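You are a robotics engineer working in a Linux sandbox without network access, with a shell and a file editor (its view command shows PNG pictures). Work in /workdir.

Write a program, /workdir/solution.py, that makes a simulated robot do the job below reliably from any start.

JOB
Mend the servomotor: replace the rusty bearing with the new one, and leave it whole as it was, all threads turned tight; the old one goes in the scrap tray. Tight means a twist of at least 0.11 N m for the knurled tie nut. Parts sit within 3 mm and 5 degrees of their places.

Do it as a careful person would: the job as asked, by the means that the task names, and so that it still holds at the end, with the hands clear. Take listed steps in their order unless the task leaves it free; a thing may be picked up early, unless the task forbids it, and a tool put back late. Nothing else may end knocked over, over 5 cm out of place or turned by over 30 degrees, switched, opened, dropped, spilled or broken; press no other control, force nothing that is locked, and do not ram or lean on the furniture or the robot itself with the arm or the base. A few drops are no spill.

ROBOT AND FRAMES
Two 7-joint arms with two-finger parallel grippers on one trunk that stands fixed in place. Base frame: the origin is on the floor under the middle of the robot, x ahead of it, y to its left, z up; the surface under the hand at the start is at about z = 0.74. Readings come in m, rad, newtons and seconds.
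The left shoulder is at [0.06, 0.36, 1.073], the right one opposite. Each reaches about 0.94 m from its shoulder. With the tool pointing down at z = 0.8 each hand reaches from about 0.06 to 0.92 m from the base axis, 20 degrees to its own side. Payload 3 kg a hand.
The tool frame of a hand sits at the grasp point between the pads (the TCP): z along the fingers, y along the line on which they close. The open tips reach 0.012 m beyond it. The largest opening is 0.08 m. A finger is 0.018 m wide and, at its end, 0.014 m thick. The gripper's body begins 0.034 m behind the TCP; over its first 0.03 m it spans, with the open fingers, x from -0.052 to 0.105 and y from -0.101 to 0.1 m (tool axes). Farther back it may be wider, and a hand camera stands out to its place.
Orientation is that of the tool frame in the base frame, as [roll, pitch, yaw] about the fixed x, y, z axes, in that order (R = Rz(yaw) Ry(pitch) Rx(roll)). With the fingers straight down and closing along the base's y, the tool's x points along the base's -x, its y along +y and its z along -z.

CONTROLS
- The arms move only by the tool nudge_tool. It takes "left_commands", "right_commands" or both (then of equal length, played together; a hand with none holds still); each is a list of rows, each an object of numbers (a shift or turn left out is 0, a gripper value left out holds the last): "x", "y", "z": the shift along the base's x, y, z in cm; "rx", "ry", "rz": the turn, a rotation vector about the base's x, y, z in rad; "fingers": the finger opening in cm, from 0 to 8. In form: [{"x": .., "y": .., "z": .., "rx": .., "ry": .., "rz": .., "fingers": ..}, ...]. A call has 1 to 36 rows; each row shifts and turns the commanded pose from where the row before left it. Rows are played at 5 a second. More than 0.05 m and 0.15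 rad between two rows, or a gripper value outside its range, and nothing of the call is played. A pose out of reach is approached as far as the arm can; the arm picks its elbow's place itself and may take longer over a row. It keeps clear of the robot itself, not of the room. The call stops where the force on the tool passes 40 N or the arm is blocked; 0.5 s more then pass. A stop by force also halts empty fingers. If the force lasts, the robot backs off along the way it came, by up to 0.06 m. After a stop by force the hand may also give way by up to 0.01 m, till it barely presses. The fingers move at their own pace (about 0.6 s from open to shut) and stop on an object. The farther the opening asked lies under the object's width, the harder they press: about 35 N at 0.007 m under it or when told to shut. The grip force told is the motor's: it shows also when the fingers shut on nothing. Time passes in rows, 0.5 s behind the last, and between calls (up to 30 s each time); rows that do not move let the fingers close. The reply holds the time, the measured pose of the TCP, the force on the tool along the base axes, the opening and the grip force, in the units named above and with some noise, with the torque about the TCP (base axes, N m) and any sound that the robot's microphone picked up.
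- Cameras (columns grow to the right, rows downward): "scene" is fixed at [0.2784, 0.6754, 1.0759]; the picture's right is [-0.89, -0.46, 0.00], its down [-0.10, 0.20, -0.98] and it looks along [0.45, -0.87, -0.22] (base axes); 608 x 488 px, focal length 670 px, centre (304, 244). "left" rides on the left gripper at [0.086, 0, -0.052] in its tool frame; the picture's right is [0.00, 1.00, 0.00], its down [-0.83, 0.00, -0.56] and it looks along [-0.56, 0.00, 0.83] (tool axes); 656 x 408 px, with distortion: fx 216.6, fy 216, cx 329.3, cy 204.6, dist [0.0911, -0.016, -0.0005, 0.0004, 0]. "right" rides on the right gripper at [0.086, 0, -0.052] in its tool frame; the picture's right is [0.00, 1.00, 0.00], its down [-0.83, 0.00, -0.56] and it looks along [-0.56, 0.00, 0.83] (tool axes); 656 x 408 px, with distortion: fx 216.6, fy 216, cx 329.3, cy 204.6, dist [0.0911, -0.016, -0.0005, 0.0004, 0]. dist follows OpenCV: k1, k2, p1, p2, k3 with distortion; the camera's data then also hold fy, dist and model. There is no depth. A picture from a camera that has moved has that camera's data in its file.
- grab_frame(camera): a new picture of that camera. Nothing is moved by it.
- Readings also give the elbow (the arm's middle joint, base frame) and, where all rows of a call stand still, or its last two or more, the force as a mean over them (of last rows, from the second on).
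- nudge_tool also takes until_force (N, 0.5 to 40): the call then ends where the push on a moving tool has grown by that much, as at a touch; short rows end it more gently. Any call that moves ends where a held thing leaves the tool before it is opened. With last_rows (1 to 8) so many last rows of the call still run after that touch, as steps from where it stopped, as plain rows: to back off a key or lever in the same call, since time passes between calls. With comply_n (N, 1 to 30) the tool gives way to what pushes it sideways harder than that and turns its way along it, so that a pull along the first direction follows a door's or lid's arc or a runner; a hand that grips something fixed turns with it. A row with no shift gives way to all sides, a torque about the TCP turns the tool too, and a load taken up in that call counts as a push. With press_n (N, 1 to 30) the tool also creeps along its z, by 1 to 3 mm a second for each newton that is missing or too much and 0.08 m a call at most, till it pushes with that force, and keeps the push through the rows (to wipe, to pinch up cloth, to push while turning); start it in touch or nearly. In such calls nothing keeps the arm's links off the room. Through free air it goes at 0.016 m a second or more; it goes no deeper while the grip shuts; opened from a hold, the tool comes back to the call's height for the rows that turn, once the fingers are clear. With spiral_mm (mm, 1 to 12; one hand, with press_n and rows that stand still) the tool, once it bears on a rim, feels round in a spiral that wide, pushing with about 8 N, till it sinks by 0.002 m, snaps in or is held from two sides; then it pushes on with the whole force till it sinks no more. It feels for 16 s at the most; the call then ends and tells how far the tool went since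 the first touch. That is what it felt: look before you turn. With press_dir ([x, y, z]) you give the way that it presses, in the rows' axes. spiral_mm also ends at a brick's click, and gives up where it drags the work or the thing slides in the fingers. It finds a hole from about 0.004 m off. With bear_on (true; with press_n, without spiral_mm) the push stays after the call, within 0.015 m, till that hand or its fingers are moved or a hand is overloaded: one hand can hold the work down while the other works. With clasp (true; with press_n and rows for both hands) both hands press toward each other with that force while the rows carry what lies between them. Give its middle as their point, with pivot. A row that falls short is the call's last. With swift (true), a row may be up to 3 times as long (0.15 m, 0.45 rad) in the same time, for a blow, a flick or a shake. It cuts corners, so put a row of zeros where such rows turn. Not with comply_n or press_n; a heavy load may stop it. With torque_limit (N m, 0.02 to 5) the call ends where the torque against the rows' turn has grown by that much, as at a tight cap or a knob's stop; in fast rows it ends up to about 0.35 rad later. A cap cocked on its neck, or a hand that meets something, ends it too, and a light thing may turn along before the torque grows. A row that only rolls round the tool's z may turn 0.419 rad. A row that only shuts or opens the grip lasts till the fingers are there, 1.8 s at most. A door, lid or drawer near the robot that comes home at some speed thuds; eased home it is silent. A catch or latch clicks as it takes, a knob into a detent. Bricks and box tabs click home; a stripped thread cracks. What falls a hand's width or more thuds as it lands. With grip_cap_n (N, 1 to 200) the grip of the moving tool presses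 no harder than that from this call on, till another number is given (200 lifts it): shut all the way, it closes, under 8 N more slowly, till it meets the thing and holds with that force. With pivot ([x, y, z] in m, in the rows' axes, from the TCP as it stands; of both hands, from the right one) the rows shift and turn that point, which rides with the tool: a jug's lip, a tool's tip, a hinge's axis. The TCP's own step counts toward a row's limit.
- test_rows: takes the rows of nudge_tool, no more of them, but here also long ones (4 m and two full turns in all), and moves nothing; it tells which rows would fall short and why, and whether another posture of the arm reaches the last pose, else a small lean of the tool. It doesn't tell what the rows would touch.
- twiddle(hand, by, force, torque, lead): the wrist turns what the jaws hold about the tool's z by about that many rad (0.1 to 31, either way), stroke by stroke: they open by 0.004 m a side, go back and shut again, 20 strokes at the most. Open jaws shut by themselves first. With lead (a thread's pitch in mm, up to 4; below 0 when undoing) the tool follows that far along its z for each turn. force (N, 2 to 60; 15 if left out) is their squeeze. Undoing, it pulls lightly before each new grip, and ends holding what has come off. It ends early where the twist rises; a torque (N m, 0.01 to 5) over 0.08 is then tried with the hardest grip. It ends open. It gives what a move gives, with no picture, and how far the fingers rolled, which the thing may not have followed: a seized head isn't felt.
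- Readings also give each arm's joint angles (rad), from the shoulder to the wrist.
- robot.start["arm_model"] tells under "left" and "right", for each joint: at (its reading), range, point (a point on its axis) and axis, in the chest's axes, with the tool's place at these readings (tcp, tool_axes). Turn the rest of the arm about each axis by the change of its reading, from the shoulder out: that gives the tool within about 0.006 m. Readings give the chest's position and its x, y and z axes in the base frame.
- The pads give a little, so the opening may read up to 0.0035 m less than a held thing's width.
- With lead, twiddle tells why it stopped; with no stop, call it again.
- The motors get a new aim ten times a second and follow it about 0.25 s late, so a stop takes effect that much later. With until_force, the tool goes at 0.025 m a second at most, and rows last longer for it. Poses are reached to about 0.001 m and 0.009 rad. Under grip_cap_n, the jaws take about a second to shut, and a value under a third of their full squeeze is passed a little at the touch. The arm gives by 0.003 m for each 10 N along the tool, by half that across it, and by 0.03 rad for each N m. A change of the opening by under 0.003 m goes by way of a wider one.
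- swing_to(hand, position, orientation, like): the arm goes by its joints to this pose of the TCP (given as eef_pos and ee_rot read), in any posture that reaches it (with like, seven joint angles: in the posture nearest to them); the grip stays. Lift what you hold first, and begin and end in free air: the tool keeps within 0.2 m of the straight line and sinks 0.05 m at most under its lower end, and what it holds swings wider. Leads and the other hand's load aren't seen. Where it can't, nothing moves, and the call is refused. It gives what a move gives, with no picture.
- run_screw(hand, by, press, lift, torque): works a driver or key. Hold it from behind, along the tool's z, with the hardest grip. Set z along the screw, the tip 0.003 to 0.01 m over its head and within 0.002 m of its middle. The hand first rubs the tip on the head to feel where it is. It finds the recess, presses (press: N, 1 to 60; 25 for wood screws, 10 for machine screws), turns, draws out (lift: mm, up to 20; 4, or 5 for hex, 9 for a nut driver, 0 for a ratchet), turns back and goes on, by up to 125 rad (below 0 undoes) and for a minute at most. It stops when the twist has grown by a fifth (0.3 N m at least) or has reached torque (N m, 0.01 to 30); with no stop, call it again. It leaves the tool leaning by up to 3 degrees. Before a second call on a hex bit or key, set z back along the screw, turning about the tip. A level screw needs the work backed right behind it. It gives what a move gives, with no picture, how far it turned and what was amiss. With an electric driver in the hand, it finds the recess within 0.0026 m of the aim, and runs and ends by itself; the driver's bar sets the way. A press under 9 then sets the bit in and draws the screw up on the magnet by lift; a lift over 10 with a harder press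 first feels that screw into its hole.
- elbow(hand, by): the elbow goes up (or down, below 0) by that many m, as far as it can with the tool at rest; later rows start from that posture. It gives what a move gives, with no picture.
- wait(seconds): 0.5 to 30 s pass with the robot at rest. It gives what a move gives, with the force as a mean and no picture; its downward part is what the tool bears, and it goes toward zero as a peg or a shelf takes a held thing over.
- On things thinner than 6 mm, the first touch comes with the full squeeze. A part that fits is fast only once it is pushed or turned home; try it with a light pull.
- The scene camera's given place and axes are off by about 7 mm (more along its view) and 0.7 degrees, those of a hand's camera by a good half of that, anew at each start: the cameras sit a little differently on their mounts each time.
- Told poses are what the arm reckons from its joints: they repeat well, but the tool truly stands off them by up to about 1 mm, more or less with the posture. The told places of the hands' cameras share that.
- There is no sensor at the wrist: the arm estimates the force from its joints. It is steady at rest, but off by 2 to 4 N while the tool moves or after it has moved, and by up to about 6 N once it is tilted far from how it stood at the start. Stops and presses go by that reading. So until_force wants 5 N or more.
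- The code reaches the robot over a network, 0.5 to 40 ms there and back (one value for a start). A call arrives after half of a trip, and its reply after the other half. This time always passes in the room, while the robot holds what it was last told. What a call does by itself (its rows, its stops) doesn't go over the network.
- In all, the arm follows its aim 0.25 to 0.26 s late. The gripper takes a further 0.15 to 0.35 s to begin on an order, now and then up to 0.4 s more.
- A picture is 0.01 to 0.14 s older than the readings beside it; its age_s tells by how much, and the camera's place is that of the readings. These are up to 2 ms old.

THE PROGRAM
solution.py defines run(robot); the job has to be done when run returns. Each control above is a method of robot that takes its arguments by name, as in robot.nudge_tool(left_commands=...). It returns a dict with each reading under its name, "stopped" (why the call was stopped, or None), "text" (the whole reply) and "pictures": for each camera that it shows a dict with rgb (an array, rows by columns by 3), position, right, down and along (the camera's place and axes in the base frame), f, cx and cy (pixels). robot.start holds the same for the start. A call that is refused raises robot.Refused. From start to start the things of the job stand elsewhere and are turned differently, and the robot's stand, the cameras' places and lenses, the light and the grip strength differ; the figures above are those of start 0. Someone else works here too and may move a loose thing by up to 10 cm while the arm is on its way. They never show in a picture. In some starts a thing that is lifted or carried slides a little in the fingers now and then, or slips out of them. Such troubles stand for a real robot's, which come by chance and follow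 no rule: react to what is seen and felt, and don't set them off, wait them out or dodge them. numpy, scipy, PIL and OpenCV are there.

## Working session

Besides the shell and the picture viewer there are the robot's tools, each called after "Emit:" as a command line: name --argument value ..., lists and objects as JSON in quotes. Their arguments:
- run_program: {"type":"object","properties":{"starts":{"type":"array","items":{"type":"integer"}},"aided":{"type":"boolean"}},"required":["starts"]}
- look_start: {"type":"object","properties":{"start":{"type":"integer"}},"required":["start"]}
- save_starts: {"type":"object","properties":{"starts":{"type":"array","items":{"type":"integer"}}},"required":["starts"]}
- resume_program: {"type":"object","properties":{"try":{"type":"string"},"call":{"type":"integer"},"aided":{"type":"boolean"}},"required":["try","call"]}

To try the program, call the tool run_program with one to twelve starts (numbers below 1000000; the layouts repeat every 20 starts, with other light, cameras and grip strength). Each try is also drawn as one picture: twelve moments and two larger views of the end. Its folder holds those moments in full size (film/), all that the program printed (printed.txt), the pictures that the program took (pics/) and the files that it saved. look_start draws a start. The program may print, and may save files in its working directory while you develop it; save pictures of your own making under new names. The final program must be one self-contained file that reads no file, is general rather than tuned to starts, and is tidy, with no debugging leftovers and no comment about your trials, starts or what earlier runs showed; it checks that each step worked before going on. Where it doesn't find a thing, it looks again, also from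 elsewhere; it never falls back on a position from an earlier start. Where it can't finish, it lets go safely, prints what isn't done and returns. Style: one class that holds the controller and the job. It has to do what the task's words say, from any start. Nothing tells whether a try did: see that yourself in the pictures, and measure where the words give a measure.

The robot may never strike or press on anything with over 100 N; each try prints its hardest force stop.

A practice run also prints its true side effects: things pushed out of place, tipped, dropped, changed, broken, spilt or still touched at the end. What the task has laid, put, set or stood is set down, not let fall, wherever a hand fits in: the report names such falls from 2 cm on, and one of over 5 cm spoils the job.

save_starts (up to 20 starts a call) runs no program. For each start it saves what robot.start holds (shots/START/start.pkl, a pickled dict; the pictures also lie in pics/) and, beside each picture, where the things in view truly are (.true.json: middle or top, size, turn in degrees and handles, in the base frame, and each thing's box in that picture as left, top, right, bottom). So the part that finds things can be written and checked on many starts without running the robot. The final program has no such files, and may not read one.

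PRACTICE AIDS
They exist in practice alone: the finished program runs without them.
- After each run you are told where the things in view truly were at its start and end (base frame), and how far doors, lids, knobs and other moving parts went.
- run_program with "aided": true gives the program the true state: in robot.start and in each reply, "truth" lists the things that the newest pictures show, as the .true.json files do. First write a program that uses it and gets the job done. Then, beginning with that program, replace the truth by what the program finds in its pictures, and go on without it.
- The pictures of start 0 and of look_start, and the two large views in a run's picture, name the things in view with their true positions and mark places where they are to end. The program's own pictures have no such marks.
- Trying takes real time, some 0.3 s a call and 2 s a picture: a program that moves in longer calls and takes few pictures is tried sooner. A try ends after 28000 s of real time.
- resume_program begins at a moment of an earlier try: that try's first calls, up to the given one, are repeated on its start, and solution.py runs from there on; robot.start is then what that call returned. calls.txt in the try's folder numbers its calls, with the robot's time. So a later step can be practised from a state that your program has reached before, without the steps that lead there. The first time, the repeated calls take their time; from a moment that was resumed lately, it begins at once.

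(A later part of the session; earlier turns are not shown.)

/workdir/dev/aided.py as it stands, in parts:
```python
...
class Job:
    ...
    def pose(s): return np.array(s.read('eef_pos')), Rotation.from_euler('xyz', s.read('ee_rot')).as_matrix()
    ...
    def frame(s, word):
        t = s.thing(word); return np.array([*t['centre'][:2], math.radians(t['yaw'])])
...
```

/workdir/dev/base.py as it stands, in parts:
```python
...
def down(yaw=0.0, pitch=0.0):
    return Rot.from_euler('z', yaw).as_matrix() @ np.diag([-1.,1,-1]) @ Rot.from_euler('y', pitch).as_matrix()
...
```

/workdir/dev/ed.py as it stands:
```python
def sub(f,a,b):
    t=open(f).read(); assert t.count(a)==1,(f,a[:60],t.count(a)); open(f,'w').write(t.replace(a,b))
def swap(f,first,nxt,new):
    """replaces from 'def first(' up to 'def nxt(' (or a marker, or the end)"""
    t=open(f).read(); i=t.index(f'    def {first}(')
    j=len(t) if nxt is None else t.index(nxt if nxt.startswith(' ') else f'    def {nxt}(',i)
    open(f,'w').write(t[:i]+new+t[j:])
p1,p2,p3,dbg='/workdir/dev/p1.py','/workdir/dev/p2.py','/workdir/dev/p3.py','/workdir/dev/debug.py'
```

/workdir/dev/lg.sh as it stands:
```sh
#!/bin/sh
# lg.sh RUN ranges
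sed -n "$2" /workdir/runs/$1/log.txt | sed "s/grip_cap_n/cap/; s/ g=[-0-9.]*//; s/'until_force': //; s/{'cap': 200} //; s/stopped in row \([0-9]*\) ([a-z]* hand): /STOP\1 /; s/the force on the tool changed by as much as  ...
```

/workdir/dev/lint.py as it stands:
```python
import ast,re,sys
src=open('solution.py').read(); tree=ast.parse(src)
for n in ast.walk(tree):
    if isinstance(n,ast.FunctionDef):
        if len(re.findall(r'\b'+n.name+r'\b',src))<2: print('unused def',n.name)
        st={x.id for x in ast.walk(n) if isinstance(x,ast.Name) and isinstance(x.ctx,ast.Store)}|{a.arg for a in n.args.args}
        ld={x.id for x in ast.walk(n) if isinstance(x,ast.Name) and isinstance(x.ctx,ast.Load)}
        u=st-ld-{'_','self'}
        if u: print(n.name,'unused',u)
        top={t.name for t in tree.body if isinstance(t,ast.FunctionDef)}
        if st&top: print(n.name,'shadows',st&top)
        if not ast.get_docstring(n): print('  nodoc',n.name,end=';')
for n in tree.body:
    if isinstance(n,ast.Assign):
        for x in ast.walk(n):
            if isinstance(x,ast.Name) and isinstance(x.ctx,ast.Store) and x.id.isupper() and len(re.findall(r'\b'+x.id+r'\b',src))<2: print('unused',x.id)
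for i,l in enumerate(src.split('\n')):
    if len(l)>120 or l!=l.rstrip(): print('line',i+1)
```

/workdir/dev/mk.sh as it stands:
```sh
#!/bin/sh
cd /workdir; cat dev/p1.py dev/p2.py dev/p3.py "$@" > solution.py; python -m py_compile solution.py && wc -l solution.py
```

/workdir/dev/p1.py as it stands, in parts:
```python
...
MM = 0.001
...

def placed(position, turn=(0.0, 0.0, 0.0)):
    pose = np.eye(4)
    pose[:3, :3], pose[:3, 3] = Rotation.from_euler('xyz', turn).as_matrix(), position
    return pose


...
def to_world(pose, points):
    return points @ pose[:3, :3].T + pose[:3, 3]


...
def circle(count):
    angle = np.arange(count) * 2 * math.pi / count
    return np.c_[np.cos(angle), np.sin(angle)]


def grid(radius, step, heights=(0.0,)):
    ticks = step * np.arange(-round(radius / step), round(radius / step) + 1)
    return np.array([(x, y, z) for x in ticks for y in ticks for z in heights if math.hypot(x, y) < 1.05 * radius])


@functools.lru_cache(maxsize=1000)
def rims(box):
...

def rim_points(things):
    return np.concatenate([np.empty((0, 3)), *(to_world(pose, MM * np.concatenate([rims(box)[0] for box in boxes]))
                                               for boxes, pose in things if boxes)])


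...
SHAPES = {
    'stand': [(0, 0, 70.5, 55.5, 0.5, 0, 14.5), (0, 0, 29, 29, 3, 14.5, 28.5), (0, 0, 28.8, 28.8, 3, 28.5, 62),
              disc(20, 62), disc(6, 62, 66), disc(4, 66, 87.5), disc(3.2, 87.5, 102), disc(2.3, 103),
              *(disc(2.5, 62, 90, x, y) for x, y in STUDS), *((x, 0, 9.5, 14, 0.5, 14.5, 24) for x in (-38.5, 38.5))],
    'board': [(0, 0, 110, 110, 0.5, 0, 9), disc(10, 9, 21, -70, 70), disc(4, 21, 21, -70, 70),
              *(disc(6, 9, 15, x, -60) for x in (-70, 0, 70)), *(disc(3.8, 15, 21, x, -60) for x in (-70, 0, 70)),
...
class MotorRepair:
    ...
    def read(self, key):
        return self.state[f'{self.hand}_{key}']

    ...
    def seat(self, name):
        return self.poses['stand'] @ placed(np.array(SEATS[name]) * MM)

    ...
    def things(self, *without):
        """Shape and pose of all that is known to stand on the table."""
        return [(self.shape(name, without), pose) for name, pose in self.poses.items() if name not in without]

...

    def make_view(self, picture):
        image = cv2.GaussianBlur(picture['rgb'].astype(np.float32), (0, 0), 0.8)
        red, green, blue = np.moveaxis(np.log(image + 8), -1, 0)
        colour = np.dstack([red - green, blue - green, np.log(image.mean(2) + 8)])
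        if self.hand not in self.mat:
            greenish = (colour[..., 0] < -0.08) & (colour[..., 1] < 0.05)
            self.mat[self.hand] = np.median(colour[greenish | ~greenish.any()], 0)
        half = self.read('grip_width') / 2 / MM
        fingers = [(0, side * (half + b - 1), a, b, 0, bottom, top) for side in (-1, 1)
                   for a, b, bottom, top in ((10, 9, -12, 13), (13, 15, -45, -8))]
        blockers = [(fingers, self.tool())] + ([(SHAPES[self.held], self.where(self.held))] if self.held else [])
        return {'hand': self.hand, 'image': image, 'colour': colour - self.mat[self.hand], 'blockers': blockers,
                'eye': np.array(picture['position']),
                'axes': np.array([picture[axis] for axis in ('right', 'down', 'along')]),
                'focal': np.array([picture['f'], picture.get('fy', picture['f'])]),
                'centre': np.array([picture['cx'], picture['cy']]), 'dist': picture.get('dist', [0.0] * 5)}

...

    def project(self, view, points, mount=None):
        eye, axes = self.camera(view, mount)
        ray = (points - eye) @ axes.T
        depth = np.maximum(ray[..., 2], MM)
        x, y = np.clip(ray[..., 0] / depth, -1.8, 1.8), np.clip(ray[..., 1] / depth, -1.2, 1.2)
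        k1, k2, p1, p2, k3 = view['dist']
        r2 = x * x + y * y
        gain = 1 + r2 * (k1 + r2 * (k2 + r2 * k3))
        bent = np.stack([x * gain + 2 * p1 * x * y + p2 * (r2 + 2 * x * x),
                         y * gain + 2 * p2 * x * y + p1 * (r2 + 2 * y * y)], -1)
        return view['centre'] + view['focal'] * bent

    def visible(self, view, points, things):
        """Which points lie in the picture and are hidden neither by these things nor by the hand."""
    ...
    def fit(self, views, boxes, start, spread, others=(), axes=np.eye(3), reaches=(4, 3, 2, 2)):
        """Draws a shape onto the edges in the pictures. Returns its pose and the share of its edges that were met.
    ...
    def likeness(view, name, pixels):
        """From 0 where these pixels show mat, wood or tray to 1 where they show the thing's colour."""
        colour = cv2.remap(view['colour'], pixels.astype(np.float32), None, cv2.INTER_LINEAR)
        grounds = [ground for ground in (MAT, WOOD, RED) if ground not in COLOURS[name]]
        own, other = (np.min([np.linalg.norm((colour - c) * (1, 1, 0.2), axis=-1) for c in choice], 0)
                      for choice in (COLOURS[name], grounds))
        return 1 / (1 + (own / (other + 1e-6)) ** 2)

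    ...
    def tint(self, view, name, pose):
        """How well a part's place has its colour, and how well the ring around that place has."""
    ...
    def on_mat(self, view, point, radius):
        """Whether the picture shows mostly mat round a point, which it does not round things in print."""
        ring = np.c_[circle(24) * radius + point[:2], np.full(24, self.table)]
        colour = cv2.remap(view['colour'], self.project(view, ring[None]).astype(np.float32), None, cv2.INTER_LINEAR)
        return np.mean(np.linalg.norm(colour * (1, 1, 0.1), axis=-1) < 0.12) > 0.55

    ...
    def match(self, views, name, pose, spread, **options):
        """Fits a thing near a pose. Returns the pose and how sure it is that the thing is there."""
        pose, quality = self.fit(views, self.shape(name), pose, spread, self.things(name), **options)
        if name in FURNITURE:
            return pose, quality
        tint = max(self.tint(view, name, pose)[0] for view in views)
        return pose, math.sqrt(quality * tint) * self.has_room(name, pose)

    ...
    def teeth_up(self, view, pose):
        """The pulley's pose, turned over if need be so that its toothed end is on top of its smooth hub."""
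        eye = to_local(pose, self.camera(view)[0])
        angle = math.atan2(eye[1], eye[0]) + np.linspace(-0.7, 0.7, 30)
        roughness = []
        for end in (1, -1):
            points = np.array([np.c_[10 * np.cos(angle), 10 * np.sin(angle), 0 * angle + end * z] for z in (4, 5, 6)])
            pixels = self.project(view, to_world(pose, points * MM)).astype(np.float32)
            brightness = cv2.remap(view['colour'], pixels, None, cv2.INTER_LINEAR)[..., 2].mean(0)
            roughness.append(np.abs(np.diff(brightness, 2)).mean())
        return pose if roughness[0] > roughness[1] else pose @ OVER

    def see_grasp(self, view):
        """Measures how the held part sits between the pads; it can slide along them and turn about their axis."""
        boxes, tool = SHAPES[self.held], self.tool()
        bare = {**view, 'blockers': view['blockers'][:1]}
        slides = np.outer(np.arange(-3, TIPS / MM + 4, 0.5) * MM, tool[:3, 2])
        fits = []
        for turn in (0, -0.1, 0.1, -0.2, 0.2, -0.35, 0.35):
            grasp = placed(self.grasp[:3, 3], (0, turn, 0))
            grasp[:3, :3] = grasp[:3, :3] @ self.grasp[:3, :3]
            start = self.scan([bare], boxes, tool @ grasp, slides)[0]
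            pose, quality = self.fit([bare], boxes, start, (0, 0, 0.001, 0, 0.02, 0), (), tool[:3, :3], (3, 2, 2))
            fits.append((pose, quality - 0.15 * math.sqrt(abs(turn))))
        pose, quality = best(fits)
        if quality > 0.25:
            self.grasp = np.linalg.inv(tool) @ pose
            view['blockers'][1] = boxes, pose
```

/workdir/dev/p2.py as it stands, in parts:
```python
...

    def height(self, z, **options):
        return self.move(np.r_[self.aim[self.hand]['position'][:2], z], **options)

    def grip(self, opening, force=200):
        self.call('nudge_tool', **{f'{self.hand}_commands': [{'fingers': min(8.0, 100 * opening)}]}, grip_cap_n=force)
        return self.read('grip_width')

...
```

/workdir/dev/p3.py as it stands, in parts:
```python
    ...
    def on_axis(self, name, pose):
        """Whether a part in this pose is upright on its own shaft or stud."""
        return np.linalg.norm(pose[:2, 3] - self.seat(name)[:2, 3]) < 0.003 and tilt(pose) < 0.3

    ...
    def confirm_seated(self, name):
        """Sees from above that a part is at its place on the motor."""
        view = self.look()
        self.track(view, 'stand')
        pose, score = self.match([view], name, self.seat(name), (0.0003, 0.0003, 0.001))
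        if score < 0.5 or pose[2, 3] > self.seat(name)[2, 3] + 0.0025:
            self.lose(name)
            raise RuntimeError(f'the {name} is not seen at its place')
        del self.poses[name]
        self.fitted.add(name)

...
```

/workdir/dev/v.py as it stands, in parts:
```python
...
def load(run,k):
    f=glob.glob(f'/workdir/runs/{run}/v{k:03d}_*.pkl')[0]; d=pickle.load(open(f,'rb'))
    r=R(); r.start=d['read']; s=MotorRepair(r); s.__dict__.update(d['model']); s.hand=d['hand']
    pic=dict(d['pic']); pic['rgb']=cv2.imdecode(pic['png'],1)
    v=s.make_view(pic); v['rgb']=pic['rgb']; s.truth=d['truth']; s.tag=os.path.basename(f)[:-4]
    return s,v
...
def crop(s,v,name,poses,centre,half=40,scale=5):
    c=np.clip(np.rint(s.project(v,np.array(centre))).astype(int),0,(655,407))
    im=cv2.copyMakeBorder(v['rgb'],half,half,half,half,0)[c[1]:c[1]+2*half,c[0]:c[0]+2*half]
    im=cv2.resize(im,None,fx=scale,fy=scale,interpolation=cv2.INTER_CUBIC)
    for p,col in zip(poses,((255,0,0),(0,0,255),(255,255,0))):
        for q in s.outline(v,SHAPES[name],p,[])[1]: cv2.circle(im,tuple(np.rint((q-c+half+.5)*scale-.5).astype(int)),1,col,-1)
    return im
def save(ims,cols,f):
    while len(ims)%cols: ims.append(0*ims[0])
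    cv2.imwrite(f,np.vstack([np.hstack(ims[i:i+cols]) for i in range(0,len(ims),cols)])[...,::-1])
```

```bash
cd /workdir; n=$(grep -n "TROUBLE the spacer is not seen" runs/026_start14/log.txt | cut -d: -f1); dev/lg.sh 026_start14 "$((n-22)),$((n+3))p" 200;  n=$(grep -n "TROUBLE the fingers do not" runs/026_start14/log.txt | cut -d: -f1); dev/lg.sh 026_start14 "$((n-22)),$((n+3))p" 200
```

```text
## EXAM spacer q=0.81 [574.3 383.8 752.7] h=0 t=0 err=[ 1.3 -0.2 0.7] yaw=-110.0 tilt=0
## FOUND spacer [574.3 383.8 752.7] h=0 t=0 err=[ 1.3 -0.2 0.7] yaw=-110.0 tilt=0
 PLAN spacer [574.3 383.8 762.9] [-18. 0.] 0.029 crowd 0.0
pick t=481.8 p=[574.6 384.1 806.5] e=[0.2 0.3 0. ] yaw=-10 pitch=-0 F=[-1.7, 0.1, -2.3] w=0.0291 q7=-0.22 
pick t=482.7 p=[574.7 384. 806.6] e=[0.4 0.2 0.1] yaw=-18 pitch=0 F=[-2.4, -0.3, -1.1] w=0.0291 q7=-0.34 
pick t=483.8 p=[574.3 383.6 798.1] e=[-0. -0.2 0.3] yaw=-18 pitch=0 F=[-1.2, -0.9, -1.2] w=0.0291 q7=-0.337 
pick {10} t=485.8 p=[574.4 383.4 763.1] e=[ 0.1 -0.4 0.2] yaw=-18 pitch=-0 F=[-1.6, -1.1, 0.8] w=0.0291 q7=-0.335 
pick t=486.9 p=[574.5 383.4 763. ] e=[ 0.2 -0.4 0.1] yaw=-18 pitch=-0 F=[-1.1, -0.8, 1.3] w=0.0144 q7=-0.333 
pick {15} t=488.2 p=[573.9 383.5 774.5] e=[-0.4 -0.3 -0.4] yaw=-18 pitch=-0 F=[-0.2, -1.3, -1.4] w=0.0144 q7=-0.335 
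pick t=489.3 p=[574.1 383.6 806.1] e=[-0.2 -0.2 -0.4] yaw=-18 pitch=-0 F=[-0.4, -0.9, -2.5] w=0.0144 q7=-0.339 
bring t=491.7 p=[579. 82.4 885.9] e=[ 0.1 -0.4 0.3] yaw=-7 pitch=-0 F=[-0.6, 0.3, -1.4] w=0.0144 q7=0.407 
bring t=492.8 p=[578.7 82.9 873.5] e=[-0.2 0.1 0.6] yaw=-7 pitch=-0 F=[-0.5, -1.5, -0.7] w=0.0144 q7=0.408 
LOOK v043_bring
 GRASP spacer [0.3 0. 9.5] slid=-0.7 lean=0 err=[ 0.4 -0.1 2. ] yaw=-100.0 tilt=0
 MATCH track stand q=0.66 [579. 82.6 740.6] h=67 t=0 err=[ 1. -0.4 -44.4] yaw=-113.0 tilt=0
bring t=494.0 p=[579.1 82.6 861.2] e=[-0.2 0.1 0.1] yaw=-7 pitch=-0 F=[-0.2, 0.8, 0.1] w=0.0144 q7=0.412 
slip_on {7} t=497.3 p=[579.2 82.3 827.4] e=[-0.1 -0.2 6.3] yaw=-7 pitch=-0 F=[-0.9, -0.3, 0.5] w=0.0144 q7=0.421 STOP14 the force on the tool changed by as much as was asked; the commanded pose now li
let_go t=498.4 p=[579.2 82.3 827.4] e=[-0.1 -0.2 0. ] yaw=-7 pitch=-0 F=[-0.3, -0.6, 0.2] w=0.0282 q7=0.421 
let_go t=499.7 p=[578.8 82.9 862.2] e=[-0.5 0.4 -0.2] yaw=-7 pitch=-0 F=[-0.3, -1.6, -1.2] w=0.0282 q7=0.412 
LOOK v044_confirm_seated
 MATCH track stand q=0.61 [578.5 82.7 740.6] h=68 t=0 err=[ 0.5 -0.3 -44.4] yaw=-113.0 tilt=0
 MATCH confirm_seated spacer q=0.48 [578.5 82.6 816.6] h=68 t=0 err=[ 0.5 -0.4 0.6] yaw=-100.0 tilt=0
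## TROUBLE the spacer is not seen at its place
make_safe t=501.0 p=[578.9 82.9 862.2] e=[-0.1 0.2 -0.1] yaw=-7 pitch=-0 F=[-0.3, -1.9, -1.3] w=0.0362 q7=0.412 
make_safe t=501.9 p=[578.5 83. 885. ] e=[-0.5 0.3 -0.6] yaw=-7 pitch=-0 F=[-0.4, -1.5, -2.1] w=0.0362 q7=0.405 
## search spacer
## EXAM second nut q=0.67 [628.1 110. 766. ] h=-136 t=95 err=[0.1 2. 2. ] yaw=-128.0 tilt=90
## FOUND second nut [628.1 110. 766. ] h=-136 t=95 err=[0.1 2. 2. ] yaw=-128.0 tilt=90
 PLAN second nut [628.1 110. 771. ] [-156. -32.] 0.032 crowd 3.48
hover t=845.2 p=[628.5 107.5 885.5] e=[-0.2 -0.1 -0.1] yaw=-152 pitch=0 F=[-1.6, -0.8, -2.2] w=0.0323 q7=-2.019 
hover t=846.0 p=[628.1 109.7 885.6] e=[-0. -0.3 0. ] yaw=-156 pitch=0 F=[-0.8, -1.4, -1.3] w=0.0323 q7=-2.086 
hover t=847.1 p=[628.4 109.8 863.6] e=[ 0.3 -0.2 0. ] yaw=-156 pitch=0 F=[-0.8, 0.3, -0.5] w=0.0323 q7=-2.066 
LOOK v071_hover
 MATCH find second nut q=0.70 [627.8 110. 766. ] h=-138 t=95 err=[-0.2 2. 2. ] yaw=-128.0 tilt=90
 PLAN second nut [627.8 110. 771. ] [-158. -32.] 0.032 crowd 3.55
pick t=849.4 p=[627.8 110. 907.2] e=[-0.5 0.1 -0.4] yaw=-156 pitch=0 F=[-0.9, 0.0, -2.3] w=0.0323 q7=-2.1 
pick t=850.8 p=[627.3 110. 908.2] e=[-0.5 -0. 0.6] yaw=-158 pitch=-31 F=[-2.8, 0.8, 0.4] w=0.0323 q7=-2.344 
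pick t=852.1 p=[627.3 110.2 863.6] e=[-0.5 0.2 0. ] yaw=-157 pitch=-31 F=[-3.0, -1.5, 0.5] w=0.0323 q7=-2.363 
pick {10} t=856.4 p=[627.4 110.3 771.8] e=[-0.4 0.3 0.8] yaw=-157 pitch=-31 F=[-4.5, 0.1, 3.8] w=0.032 q7=-2.384 ['nut -128.0 0.764 90']
pick t=857.5 p=[627.7 110. 771.8] e=[-0.1 -0. 0.8] yaw=-157 pitch=-31 F=[-4.0, -1.0, 3.6] w=0.0218 q7=-2.386 ['nut -129.0 0.765 93']
pick t=858.6 p=[628.2 110.6 772.1] e=[0.4 0.6 1.1] yaw=-158 pitch=-31 F=[-3.9, 2.7, 7.0] w=0.0314 q7=-2.386 ['nut -133.0 0.764 90']
pick {8} t=859.6 p=[628.2 110.3 772.2] e=[0.4 0.3 0.2] yaw=-158 pitch=-31 F=[-2.8, 2.3, 4.1] w=0.0314 q7=-2.386 ['nut -133.0 0.764 90']
pick t=860.7 p=[627.5 109.2 772. ] e=[-0.3 -0.8 -0. ] yaw=-158 pitch=-31 F=[-3.9, 0.2, 0.6] w=0.0218 q7=-2.384 ['nut -134.0 0.764 90']
pick t=861.8 p=[628. 110.1 772.3] e=[0.2 0.1 0.3] yaw=-158 pitch=-31 F=[-3.3, 0.1, 0.4] w=0.0317 q7=-2.386 ['nut -134.0 0.764 90']
pick {8} t=862.7 p=[628. 110. 772.3] e=[ 0.2 -0. -0.7] yaw=-158 pitch=-31 F=[-3.1, 0.2, 0.3] w=0.0317 q7=-2.386 ['nut -134.0 0.764 90']
pick t=863.9 p=[628. 110. 772.3] e=[ 0.2 -0. -0.7] yaw=-158 pitch=-31 F=[-3.9, -0.2, 0.2] w=0.0218 q7=-2.386 ['nut -134.0 0.764 90']
pick t=865.0 p=[627.8 110. 772.5] e=[-0. -0. -0.5] yaw=-158 pitch=-31 F=[-3.6, 0.3, 0.7] w=0.0317 q7=-2.386 ['nut -134.0 0.764 90']
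pick {8} t=865.9 p=[627.9 110.3 773.3] e=[ 0.1 0.3 -0.7] yaw=-158 pitch=-31 F=[-3.8, -0.7, 0.1] w=0.0317 q7=-2.384 ['nut -134.0 0.764 90']
## TROUBLE the fingers do not close on the second nut
make_safe t=867.0 p=[627.8 110.3 773.3] e=[-0. 0.3 -0.7] yaw=-158 pitch=-31 F=[-3.8, -0.7, 0.3] w=0.0397 q7=-2.384 ['nut -134.0 0.764 90']
make_safe t=868.9 p=[627.4 110.1 906.9] e=[-0.4 0.1 -0.7] yaw=-158 pitch=-31 F=[-4.7, -1.6, -0.2] w=0.0397 q7=-2.349 
## search second nut
```

```bash
cd /workdir; dev/lg.sh 026_start34 "857,926p" 230 | grep -v "SPOT\|MATCH\|hover"; sed -n 921p runs/026_start34/log.txt; cat > /tmp/a.py <<'E'
exec(open('dev/v.py').read())
import glob
ims=[]
s,v=load('026_start14',44); p=s.seat('spacer'); ims+= [crop(s,v,'spacer',[],p[:3,3]),crop(s,v,'spacer',[p],p[:3,3])]
pp,q=s.fit([v],SHAPES['spacer'],p,(0.0003,0.0003,0.001),s.things('spacer')); print(q,s.tint(v,'spacer',pp))
save(ims,2,'/tmp/a.png')
E
python /tmp/a.py; grep -h "MATCH confirm_seated" runs/02[4-6]*/log.txt | awk '{n=$3; if($4!~/^q=/){n=$3" "$4; q=$5}else q=$4; sub("q=","",q); print n, q}' | sort | awk '{k=$1$2; v=$NF; k=$1; a[k]=a[k]" "v} END{for(k in a) print k, a[k]}'
```

```text
## STEP put_on pulley
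 PLAN pulley [660.4 287.7 763.6] [-162. 52.] 0.033 crowd 0.31
 PLAN pulley [659.6 287.5 763.6] [-162. 52.] 0.033 crowd 0.2
pick t=952.1 p=[660.3 287. 865.3] e=[-0.2 -0.5 -0. ] yaw=-162 pitch=0 F=[0.6, -0.8, -0.9] w=0.033 q7=-2.487 
pick t=954.3 p=[659.8 286.9 865.9] e=[ 0.2 -0.6 0.3] yaw=-162 pitch=52 F=[-1.1, -1.4, 0.8] w=0.033 q7=-0.49 
pick t=955.6 p=[660.1 288.3 797.7] e=[ 0.5 0.8 -0.7] yaw=-162 pitch=52 F=[0.6, -1.8, 0.7] w=0.033 q7=-0.332 
pick {10} t=957.5 p=[660.1 287.7 762.8] e=[ 0.5 0.2 -0.8] yaw=-162 pitch=52 F=[-0.6, -0.3, 1.5] w=0.033 q7=-0.272 
pick t=958.6 p=[660.1 287.6 762.7] e=[ 0.5 0.1 -0.9] yaw=-162 pitch=52 F=[-0.4, -0.4, 0.9] w=0.0189 q7=-0.272 
pick {30} t=959.9 p=[659.8 287.8 774.9] e=[ 0.2 0.3 -0.7] yaw=-162 pitch=51 F=[-0.9, -2.0, 1.1] w=0.0189 q7=-0.293 
pick t=961.6 p=[659.5 287.3 865. ] e=[-0.1 -0.2 -0.6] yaw=-162 pitch=52 F=[1.1, -2.4, 0.4] w=0.0189 q7=-0.499 
lay_on_mat t=962.3 p=[659.7 287.4 887.8] e=[ 0.1 -0.1 -1. ] yaw=-162 pitch=51 F=[1.3, -0.9, 1.6] w=0.0189 q7=-0.572 
lay_on_mat t=965.1 p=[425.6 -24.2 907.6] e=[-0.3 -0. 0.3] yaw=-172 pitch=-33 F=[1.7, -0.2, -0.4] w=0.0189 q7=-2.456 
lay_on_mat t=966.6 p=[426.6 -23.1 793.9] e=[ 0.7 1.1 -0.2] yaw=-172 pitch=-33 F=[1.3, 0.0, -0.7] w=0.0189 q7=-2.484 
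LOOK v071_lay_on_mat
 GRASP pulley [-5. 0. 4.1] slid=0.8 lean=-129 err=[-1.8 -0. 0.2] yaw=-32.0 tilt=95
lower {7} t=968.7 p=[426.4 -23.7 759.7] e=[ 0.1 -0.1 -0.4] yaw=-172 pitch=-33 F=[0.8, 1.5, -0.9] w=0.0189 q7=-2.491 
lower {6} t=970.4 p=[426.5 -23.3 754.8] e=[0.2 0.3 6.7] yaw=-172 pitch=-33 F=[1.5, 0.1, -2.1] w=0.0189 q7=-2.503 STOP6 the force on the tool changed by as much as was asked; the commanded pose now lies on the row's line 
lower t=971.1 p=[426.5 -23.5 755.6] e=[0.2 0.1 0.1] yaw=-172 pitch=-33 F=[1.6, -0.3, -2.2] w=0.0189 q7=-2.503 
let_go t=972.0 p=[426.4 -23.5 755.6] e=[0.1 0.1 0.1] yaw=-172 pitch=-33 F=[1.4, -0.1, -1.4] w=0.0328 q7=-2.503 
let_go t=973.3 p=[426.3 -23.4 790. ] e=[ 0. 0.2 -0.5] yaw=-172 pitch=-33 F=[1.9, 0.5, -1.8] w=0.0328 q7=-2.489 
## search pulley
 PLAN pulley [415.2 -25.1 754.9] [-172. 52.] 0.033 crowd 0.0
 PLAN pulley [427.3 -23.8 752.1] [7. 0.] 0.033 crowd 0.0
## EXAM pulley q=0.83 [422.6 -25.9 749.3] h=-263 t=90 err=[-1.4 0.1 -0.7] yaw=97.0 tilt=90
## FOUND pulley [422.6 -25.9 749.3] h=-263 t=90 err=[-1.4 0.1 -0.7] yaw=97.0 tilt=90
 PLAN pulley [417.6 -26.5 754.6] [-173. 52.] 0.033 crowd 0.0
pick t=989.5 p=[427.4 -23. 884.2] e=[-0.2 0.6 0.1] yaw=7 pitch=-0 F=[0.4, -1.7, -0.7] w=0.0328 q7=0.897 
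pick t=994.8 p=[417.6 -25.8 882.9] e=[-0. 0.7 0.6] yaw=-173 pitch=52 F=[1.2, -0.3, 1.6] w=0.0328 q7=-0.677 
pick t=996.3 p=[418. -25.6 787.3] e=[0.4 0.9 0.3] yaw=-173 pitch=51 F=[-1.7, -1.8, -0.2] w=0.0328 q7=-0.449 
pick {10} t=998.2 p=[418.8 -26. 754.5] e=[ 1.2 0.5 -0.1] yaw=-173 pitch=51 F=[0.5, -1.1, 2.3] w=0.0328 q7=-0.386 
pick t=999.3 p=[418.8 -25.9 754.5] e=[ 1.2 0.6 -0.1] yaw=-173 pitch=51 F=[0.1, -1.3, 2.2] w=0.0192 q7=-0.386 
pick {30} t=1000.6 p=[418.2 -25.6 767.2] e=[0.6 0.9 0.6] yaw=-173 pitch=51 F=[0.9, 0.1, 0.1] w=0.0192 q7=-0.41 
pick t=1002.7 p=[418.4 -25.6 882.8] e=[0.8 0.9 0.5] yaw=-173 pitch=51 F=[-0.4, -1.4, 0.0] w=0.0192 q7=-0.681 
lay_on_mat t=1003.5 p=[418.6 -25.5 905.9] e=[1. 1. 0.4] yaw=-173 pitch=51 F=[2.0, -0.2, 1.1] w=0.0192 q7=-0.742 
lay_on_mat t=1008.9 p=[416.2 -23.2 906.3] e=[1.1 1.8 1.5] yaw=-0 pitch=-33 F=[0.2, -0.2, 1.4] w=0.0192 q7=1.899 
lay_on_mat t=1010.5 p=[414.3 -25.9 797.7] e=[-0.8 -0.9 0.4] yaw=0 pitch=-33 F=[0.5, 0.9, 0.7] w=0.0192 q7=2.042 
LOOK v074_lay_on_mat
 GRASP pulley [-1.7 0. 6.8] slid=0.6 lean=-40 err=[-0.5 0.1 -1. ] yaw=-10.0 tilt=5
lower {7} t=1012.7 p=[414.3 -25.5 759.5] e=[-0.4 -0. -0.6] yaw=0 pitch=-33 F=[1.7, -1.0, 0.7] w=0.0192 q7=1.988 
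lower {6} t=1014.3 p=[414.4 -25.1 754.6] e=[-0.3 0.4 6.5] yaw=0 pitch=-33 F=[-0.2, 0.5, 0.6] w=0.0192 q7=1.972 STOP6 the force on the tool passed its limit at 40 N (the readings are from after the stop); the commanded 
lower t=1015.0 p=[414.7 -25.3 754.6] e=[-0. 0.2 -0.7] yaw=0 pitch=-33 F=[-0.2, -0.2, 0.6] w=0.0192 q7=1.972 
let_go t=1016.1 p=[414.7 -25.4 755.1] e=[-0. 0.1 -0.2] yaw=0 pitch=-33 F=[-0.1, 0.0, 0.6] w=0.0333 q7=1.972 
let_go t=1017.5 p=[414.9 -25.2 789.9] e=[ 0.2 0.3 -0.4] yaw=0 pitch=-33 F=[-0.6, 0.8, 0.2] w=0.0333 q7=1.806 
## search pulley
 PLAN pulley [419.9 -25.3 755.9] [-2. 0.] 0.033 crowd 0.0
lower {'until_force': 6} t=1014.3 p=[414.4 -25.1 754.6] e=[-0.3  0.4  6.5] yaw=0 pitch=-33 F=[-0.2, 0.5, 0.6] w=0.0192 g=24.9 q7=1.972 stopped in row 6 (left hand): the force on the tool passed its limit at 40 N (the readings are from after the stop); the commanded 
0.2890413181783022 (np.float64(0.9548054461660084), np.float64(0.7108684448860599))
first  0.81 0.81 0.81 0.81 0.81 0.82 0.82 0.82 0.82 0.82 0.82 0.83 0.83 0.84 0.84 0.84 0.85 0.85 0.85
spacer  0.48 0.53 0.58 0.58 0.59 0.59 0.61 0.61 0.62 0.62 0.63 0.65 0.65 0.67 0.68 0.68 0.70 0.70 0.72 0.73
cap  0.69 0.72 0.73 0.73 0.73 0.74 0.74 0.75 0.75 0.75 0.75 0.75 0.76 0.76 0.76 0.76 0.76 0.77 0.78
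new  0.79 0.80 0.80 0.80 0.81 0.82 0.82 0.82 0.83 0.83 0.83 0.83 0.83 0.83 0.83 0.83 0.84 0.84 0.84
pulley  0.75 0.78 0.79 0.80 0.81 0.81 0.81 0.81 0.82 0.82 0.82 0.82 0.83 0.83 0.83 0.84 0.84 0.85
second  0.77 0.77 0.77 0.78 0.78 0.78 0.78 0.79 0.79 0.79 0.80 0.81 0.81 0.81 0.81 0.81 0.82 0.82
```

View /tmp/a.png

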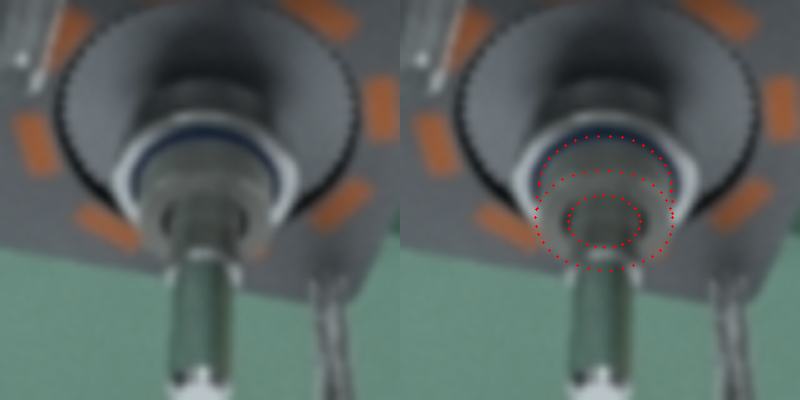

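```bash
cd /workdir; cat > /tmp/a.py <<'E'
exec(open('dev/v.py').read())
import glob
pos=[];neg=[]
for run in sorted(glob.glob('runs/02[2-6]*')):
    for f in sorted(glob.glob(run+'/v*confirm_seated.pkl')):
        k=int(os.path.basename(f)[1:4]); s,v=load(run[5:],k)
        if 'cap' in s.fitted or 'cap' in s.poses and s.on_axis('cap',s.poses['cap']): continue
        has='new bearing' in s.fitted
        s.fitted.add('new bearing'); s.poses.pop('new bearing',None); s.poses.pop('spacer',None)
        s.poses['stand']=s.match([v],'stand',s.poses['stand'],(0.002,0.002,0,0,0,0.02))[0]
        p,q=s.fit([v],SHAPES['spacer'],s.seat('spacer'),(0.0003,0.0003,0.001),s.things('spacer'))
        t=s.tint(v,'spacer',p)[0]
        # colour over the blue seal
        ring=to_world(s.seat('new bearing'),np.c_[7.2*circle(24),np.full(24,3.5)]*MM); ring=ring[s.visible(v,ring,s.things('spacer'))]
        col=cv2.remap(v['colour'],s.project(v,ring)[None].astype(np.float32),None,cv2.INTER_LINEAR)[0].mean(0)
        (pos if has else neg).append((round(math.sqrt(q*t),2),round(q,2),round(t,2),round((p[2,3]-s.seat('spacer')[2,3])*1000,1),col.round(2).tolist()))
print('pos');[print(x) for x in sorted(pos)[:10]];print('neg');[print(x) for x in sorted(neg)[-12:]]
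print(np.array([x[4] for x in pos]).min(0),np.array([x[4] for x in pos]).max(0)); print(np.array([x[4] for x in neg]).min(0),np.array([x[4] for x in neg]).max(0))
E
python /tmp/a.py; n=$(grep -n "TROUBLE the spacer is not seen" runs/026_start14/log.txt | cut -d: -f1); dev/lg.sh 026_start14 "$((n+3)),$((n+50))p" 130 | grep -v "^hover\|^sight"
```

```text
pos
(0.46, np.float64(0.23), np.float64(0.93), np.float64(-0.0), [0.18000000715255737, 0.14000000059604645, -0.4099999964237213])
(0.53, np.float64(0.31), np.float64(0.91), np.float64(-0.1), [0.18000000715255737, 0.15000000596046448, -0.4300000071525574])
(0.57, np.float64(0.35), np.float64(0.94), np.float64(-0.3), [0.20000000298023224, 0.11999999731779099, -0.47999998927116394])
(0.58, np.float64(0.36), np.float64(0.94), np.float64(0.6), [0.1899999976158142, 0.10999999940395355, -0.36000001430511475])
(0.59, np.float64(0.36), np.float64(0.96), np.float64(0.2), [0.20000000298023224, 0.11999999731779099, -0.23999999463558197])
(0.59, np.float64(0.37), np.float64(0.96), np.float64(-0.1), [0.1899999976158142, 0.14000000059604645, -0.3100000023841858])
(0.59, np.float64(0.38), np.float64(0.91), np.float64(0.3), [0.20000000298023224, 0.09000000357627869, -0.3799999952316284])
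(0.6, np.float64(0.39), np.float64(0.92), np.float64(-0.5), [0.1899999976158142, 0.11999999731779099, -0.4300000071525574])
(0.61, np.float64(0.39), np.float64(0.95), np.float64(-0.3), [0.20000000298023224, 0.11999999731779099, -0.4000000059604645])
(0.61, np.float64(0.4), np.float64(0.94), np.float64(-0.4), [0.1899999976158142, 0.12999999523162842, -0.38999998569488525])
neg
(0.46, np.float64(0.26), np.float64(0.82), np.float64(-0.1), [0.11999999731779099, 0.33000001311302185, -0.8399999737739563])
(0.46, np.float64(0.27), np.float64(0.78), np.float64(-0.5), [0.10000000149011612, 0.38999998569488525, -0.7400000095367432])
(0.46, np.float64(0.28), np.float64(0.75), np.float64(-0.2), [0.07999999821186066, 0.38999998569488525, -0.800000011920929])
(0.47, np.float64(0.29), np.float64(0.74), np.float64(-0.3), [0.05999999865889549, 0.4099999964237213, -0.8700000047683716])
(0.47, np.float64(0.29), np.float64(0.75), np.float64(-0.4), [0.05000000074505806, 0.4099999964237213, -0.8500000238418579])
(0.47, np.float64(0.3), np.float64(0.73), np.float64(-0.1), [0.009999999776482582, 0.47999998927116394, -0.6299999952316284])
(0.47, np.float64(0.3), np.float64(0.74), np.float64(-0.7), [0.05999999865889549, 0.41999998688697815, -0.9200000166893005])
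(0.48, np.float64(0.31), np.float64(0.75), np.float64(-0.7), [0.09000000357627869, 0.38999998569488525, -0.949999988079071])
(0.49, np.float64(0.31), np.float64(0.76), np.float64(-0.1), [0.03999999910593033, 0.4300000071525574, -0.6899999976158142])
(0.5, np.float64(0.32), np.float64(0.77), np.float64(-0.5), [0.10999999940395355, 0.3499999940395355, -0.9200000166893005])
(0.5, np.float64(0.32), np.float64(0.77), np.float64(-0.3), [0.07000000029802322, 0.38999998569488525, -0.8199999928474426])
(0.51, np.float64(0.32), np.float64(0.82), np.float64(-0.7), [0.14000000059604645, 0.33000001311302185, -0.5099999904632568])
[ 0.17        0.08       -0.56999999] [ 0.20999999  0.18000001 -0.12      ]
[-0.01        0.31999999 -1.00999999] [ 0.14        0.47999999 -0.50999999]
## search spacer
LOOK v045_sightings
 SPOT spacer q=0.34 [562.6 112. 810.6] h=-108 t=90 err=[-15.4 29. -5.4] yaw=-100.0 tilt=0
 SPOT spacer q=0.32 [554.1 45.5 772.6] h=-25 t=90 err=[-23.9 -37.5 -43.4] yaw=-100.0 tilt=0
 SPOT spacer q=0.28 [568.1 46.4 767.6] h=-0 t=0 err=[ -9.9 -36.6 -48.4] yaw=-100.0 tilt=0
 MATCH spot_on_motor spacer q=0.62 [578.4 82.7 816.5] h=68 t=0 err=[ 0.4 -0.3 0.5] yaw=-100.0 tilt=0
 MATCH spot_on_motor spacer q=0.49 [550.2 70.9 805.6] h=68 t=0 err=[-27.8 -12.1 -10.4] yaw=-100.0 tilt=0
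 PLAN spacer [578.5 82.7 826.8] [-10. 0.] 0.029 crowd 0.52
LOOK v046_hover
 SPOT spacer q=0.36 [608. 96.4 810.6] h=-63 t=90 err=[30. 13.4 -5.4] yaw=-100.0 tilt=0
 SPOT spacer q=0.35 [551. 70. 810.6] h=-118 t=90 err=[-27. -13. -5.4] yaw=-100.0 tilt=0
 SPOT spacer q=0.34 [594.7 118. 772.6] h=-80 t=90 err=[ 16.7 35. -43.4] yaw=-100.0 tilt=0
 MATCH spot_on_motor spacer q=0.68 [578.7 82.4 816.8] h=68 t=0 err=[ 0.7 -0.6 0.8] yaw=-100.0 tilt=0
 MATCH spot_on_motor spacer q=0.47 [578.7 82.7 819.6] h=68 t=0 err=[ 0.7 -0.3 3.6] yaw=-100.0 tilt=0
 MATCH examine spacer q=0.75 [578.8 82. 816.6] h=68 t=0 err=[ 0.8 -1. 0.6] yaw=-100.0 tilt=0
 MATCH examine spacer q=0.42 [592.4 68.2 810.6] h=-139 t=90 err=[ 14.4 -14.8 -5.4] yaw=-100.0 tilt=0
 MATCH examine spacer q=0.75 [578.8 82. 816.6] h=68 t=0 err=[ 0.8 -1. 0.6] yaw=-100.0 tilt=0
 PLAN spacer [578.8 82. 826.8] [-30. 0.] 0.029 crowd 0.59
LOOK v047_hover
 SPOT spacer q=0.40 [542.7 73. 810.6] h=-58 t=90 err=[-35.3 -10. -5.4] yaw=-100.0 tilt=0
 SPOT spacer q=0.35 [579.2 62.2 810.6] h=-164 t=90 err=[ 1.2 -20.8 -5.4] yaw=-100.0 tilt=0
 SPOT spacer q=0.35 [583.1 118. 772.6] h=-27 t=90 err=[ 5.1 35. -43.4] yaw=-100.0 tilt=0
 MATCH spot_on_motor spacer q=0.53 [578.5 82.7 816.5] h=68 t=0 err=[ 0.5 -0.3 0.5] yaw=-100.0 tilt=0
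 MATCH spot_on_motor spacer q=0.53 [578.6 82.6 821.6] h=68 t=0 err=[ 0.6 -0.4 5.6] yaw=-100.0 tilt=0
 MATCH spot_on_motor spacer q=0.42 [566.7 109.8 805.6] h=68 t=0 err=[-11.3 26.8 -10.4] yaw=-100.0 tilt=0
 MATCH examine spacer q=0.72 [578.7 81.8 816.4] h=68 t=3 err=[ 0.7 -1.2 0.4] yaw=-100.0 tilt=0
 MATCH examine spacer q=0.38 [592.7 68.8 811.3] h=-141 t=92 err=[ 14.7 -14.2 -4.7] yaw=-100.0 tilt=0
 MATCH examine spacer q=0.72 [578.7 81.8 816.4] h=68 t=3 err=[ 0.7 -1.2 0.4] yaw=-100.0 tilt=0
 MATCH examine spacer q=0.56 [579.1 82.4 821.3] h=68 t=2 err=[ 1.1 -0.6 5.3] yaw=-100.0 tilt=0
## EXAM spacer q=0.79 [578.7 81.8 816.4] h=-0 t=0 err=[ 0.7 -1.2 0.4] yaw=-100.0 tilt=0
## FOUND spacer [578.7 81.8 816.4] h=-0 t=0 err=[ 0.7 -1.2 0.4] yaw=-100.0 tilt=0
 PLAN spacer [578.7 81.8 826.6] [-100. 0.] 0.029 crowd 0.58
pick t=521.8 p=[578.8 81.4 885.6] e=[ 0. -0.3 0. ] yaw=-30 pitch=-0 F=[-0.5, -1.2, -2.5] w=0.0291 q7=0.042 
pick t=524.1 p=[579.1 81.6 885.5] e=[ 0.4 -0.2 -0.1] yaw=-100 pitch=-0 F=[-0.8, 0.8, -0.7] w=0.0291 q7=-1.105 
pick t=525.3 p=[578.8 81.5 862.9] e=[ 0.1 -0.3 -0.4] yaw=-100 pitch=-0 F=[-1.6, -0.3, -1.8] w=0.0291 q7=-1.084 
pick {10} t=527.4 p=[579. 81.4 826.6] e=[ 0.3 -0.4 -0. ] yaw=-100 pitch=-0 F=[-1.5, 0.4, 0.9] w=0.0291 q7=-1.056 
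pick t=528.7 p=[578.9 81.5 826.5] e=[ 0.2 -0.3 -0.1] yaw=-100 pitch=-0 F=[-1.4, -0.3, 0.4] w=0.0144 q7=-1.056 
pick {15} t=530.0 p=[578.8 81.4 838.9] e=[ 0.1 -0.4 0.3] yaw=-100 pitch=-0 F=[-0.5, -0.5, -3.8] w=0.0144 q7=-1.065 
pick t=531.4 p=[578.4 81.4 885.1] e=[-0.3 -0.4 -0.5] yaw=-100 pitch=-0 F=[-0.7, -0.7, -2.9] w=0.0144 q7=-1.1 
```

```bash
cd /workdir; cat > /tmp/e.py <<'E'
exec(open('dev/ed.py').read())
sub(p1,'''@functools.lru_cache''','''def sample(image, pixels):
    return cv2.remap(image, pixels.astype(np.float32), None, cv2.INTER_LINEAR)


@functools.lru_cache''')
sub(p1,"colour = cv2.remap(view['colour'], pixels.astype(np.float32), None, cv2.INTER_LINEAR)","colour = sample(view['colour'], pixels)")
sub(p1,"colour = cv2.remap(view['colour'], self.project(view, ring[None]).astype(np.float32), None, cv2.INTER_LINEAR)","colour = sample(view['colour'], self.project(view, ring[None]))")
sub(p1,'''            pixels = self.project(view, to_world(pose, points * MM)).astype(np.float32)
            brightness = cv2.remap(view['colour'], pixels, None, cv2.INTER_LINEAR)[..., 2].mean(0)
''','''            brightness = sample(view['colour'], self.project(view, to_world(pose, points * MM)))[..., 2].mean(0)
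''')
sub(p1,'''    def see_grasp(self, view):''','''    def seal_covered(self, view):
        """Whether the blue seal of the new bearing on the shaft is hidden where the spacer belongs."""
        ring = to_world(self.seat('new bearing'), np.c_[7.2 * circle(24), np.full(24, 3.5)] * MM)
        blue = sample(view['colour'], self.project(view, ring[None]))[0, :, 1]
        seen = self.visible(view, ring, self.things('spacer'))
        return seen.any() and blue[seen].mean() < 0.25

    def see_grasp(self, view):''')
sub(p3,'''        if score < 0.5 or pose[2, 3] > self.seat(name)[2, 3] + 0.0025:
''','''        seen = self.seal_covered(view) if name == 'spacer' else score > 0.5
        if not seen or pose[2, 3] > self.seat(name)[2, 3] + 0.0025:
''')
sub(p1,'''    def make_view(self, picture):
''','''    def make_view(self, picture):
        """A picture of the hand's camera with its colours, its optics and what the hand hides of it."""
''')
sub(p1,'''    def project(self, view, points, mount=None):
''','''    def project(self, view, points, mount=None):
        """The pixels at which points in the base frame show."""
''')
sub(p1,'''def placed(position, turn=(0.0, 0.0, 0.0)):
''','''def placed(position, turn=(0.0, 0.0, 0.0)):
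    """The pose with this position and this roll, pitch and yaw."""
''')
sub(p1,'''def grid(radius, step, heights=(0.0,)):
''','''def grid(radius, step, heights=(0.0,)):
    """Evenly spaced shifts within a circle, at each of the heights."""
''')
sub(p1,'''def rim_points(things):
''','''def rim_points(things):
    """Points on all rims of these things, in the base frame."""
''')
sub(p2,'''    def height(self, z, **options):
''','''    def height(self, z, **options):
        """Moves straight up or down."""
''')
sub(p2,'''    def grip(self, opening, force=200):
''','''    def grip(self, opening, force=200):
        """Opens or shuts the fingers, and returns the opening that they came to."""
''')
E
python /tmp/e.py; dev/mk.sh; python dev/lint.py; cat > /tmp/a.py <<'E'
exec(open('dev/v.py').read())
import glob,collections
c=collections.Counter()
for run in sorted(glob.glob('runs/02[0-6]*')):
    for f in sorted(glob.glob(run+'/v*confirm_seated.pkl')):
        k=int(os.path.basename(f)[1:4])
        try: s,v=load(run[5:],k)
        except Exception: continue
        if 'cap' in s.fitted or 'cap' in s.poses and s.on_axis('cap',s.poses['cap']): continue
        has='new bearing' in s.fitted
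        s.fitted.add('new bearing'); s.poses.pop('new bearing',None)
        c[has,bool(s.seal_covered(v))]+=1
print(c)
E
python /tmp/a.py
```

```text
1351 solution.py
  nodoc disc;  nodoc turned;  nodoc shifted;  nodoc to_world;  nodoc to_local;  nodoc heading;  nodoc tilt;  nodoc wrap;  nodoc circle;  nodoc sample;  nodoc run;unused def __init__
  nodoc __init__;  nodoc side;  nodoc read;  nodoc tool;  nodoc seat;  nodoc where;  nodoc reaches;  nodoc look;  nodoc lies_on;  nodoc run;  nodoc moved;  nodoc misses;Counter({(False, False): 36, (True, True): 36})
```

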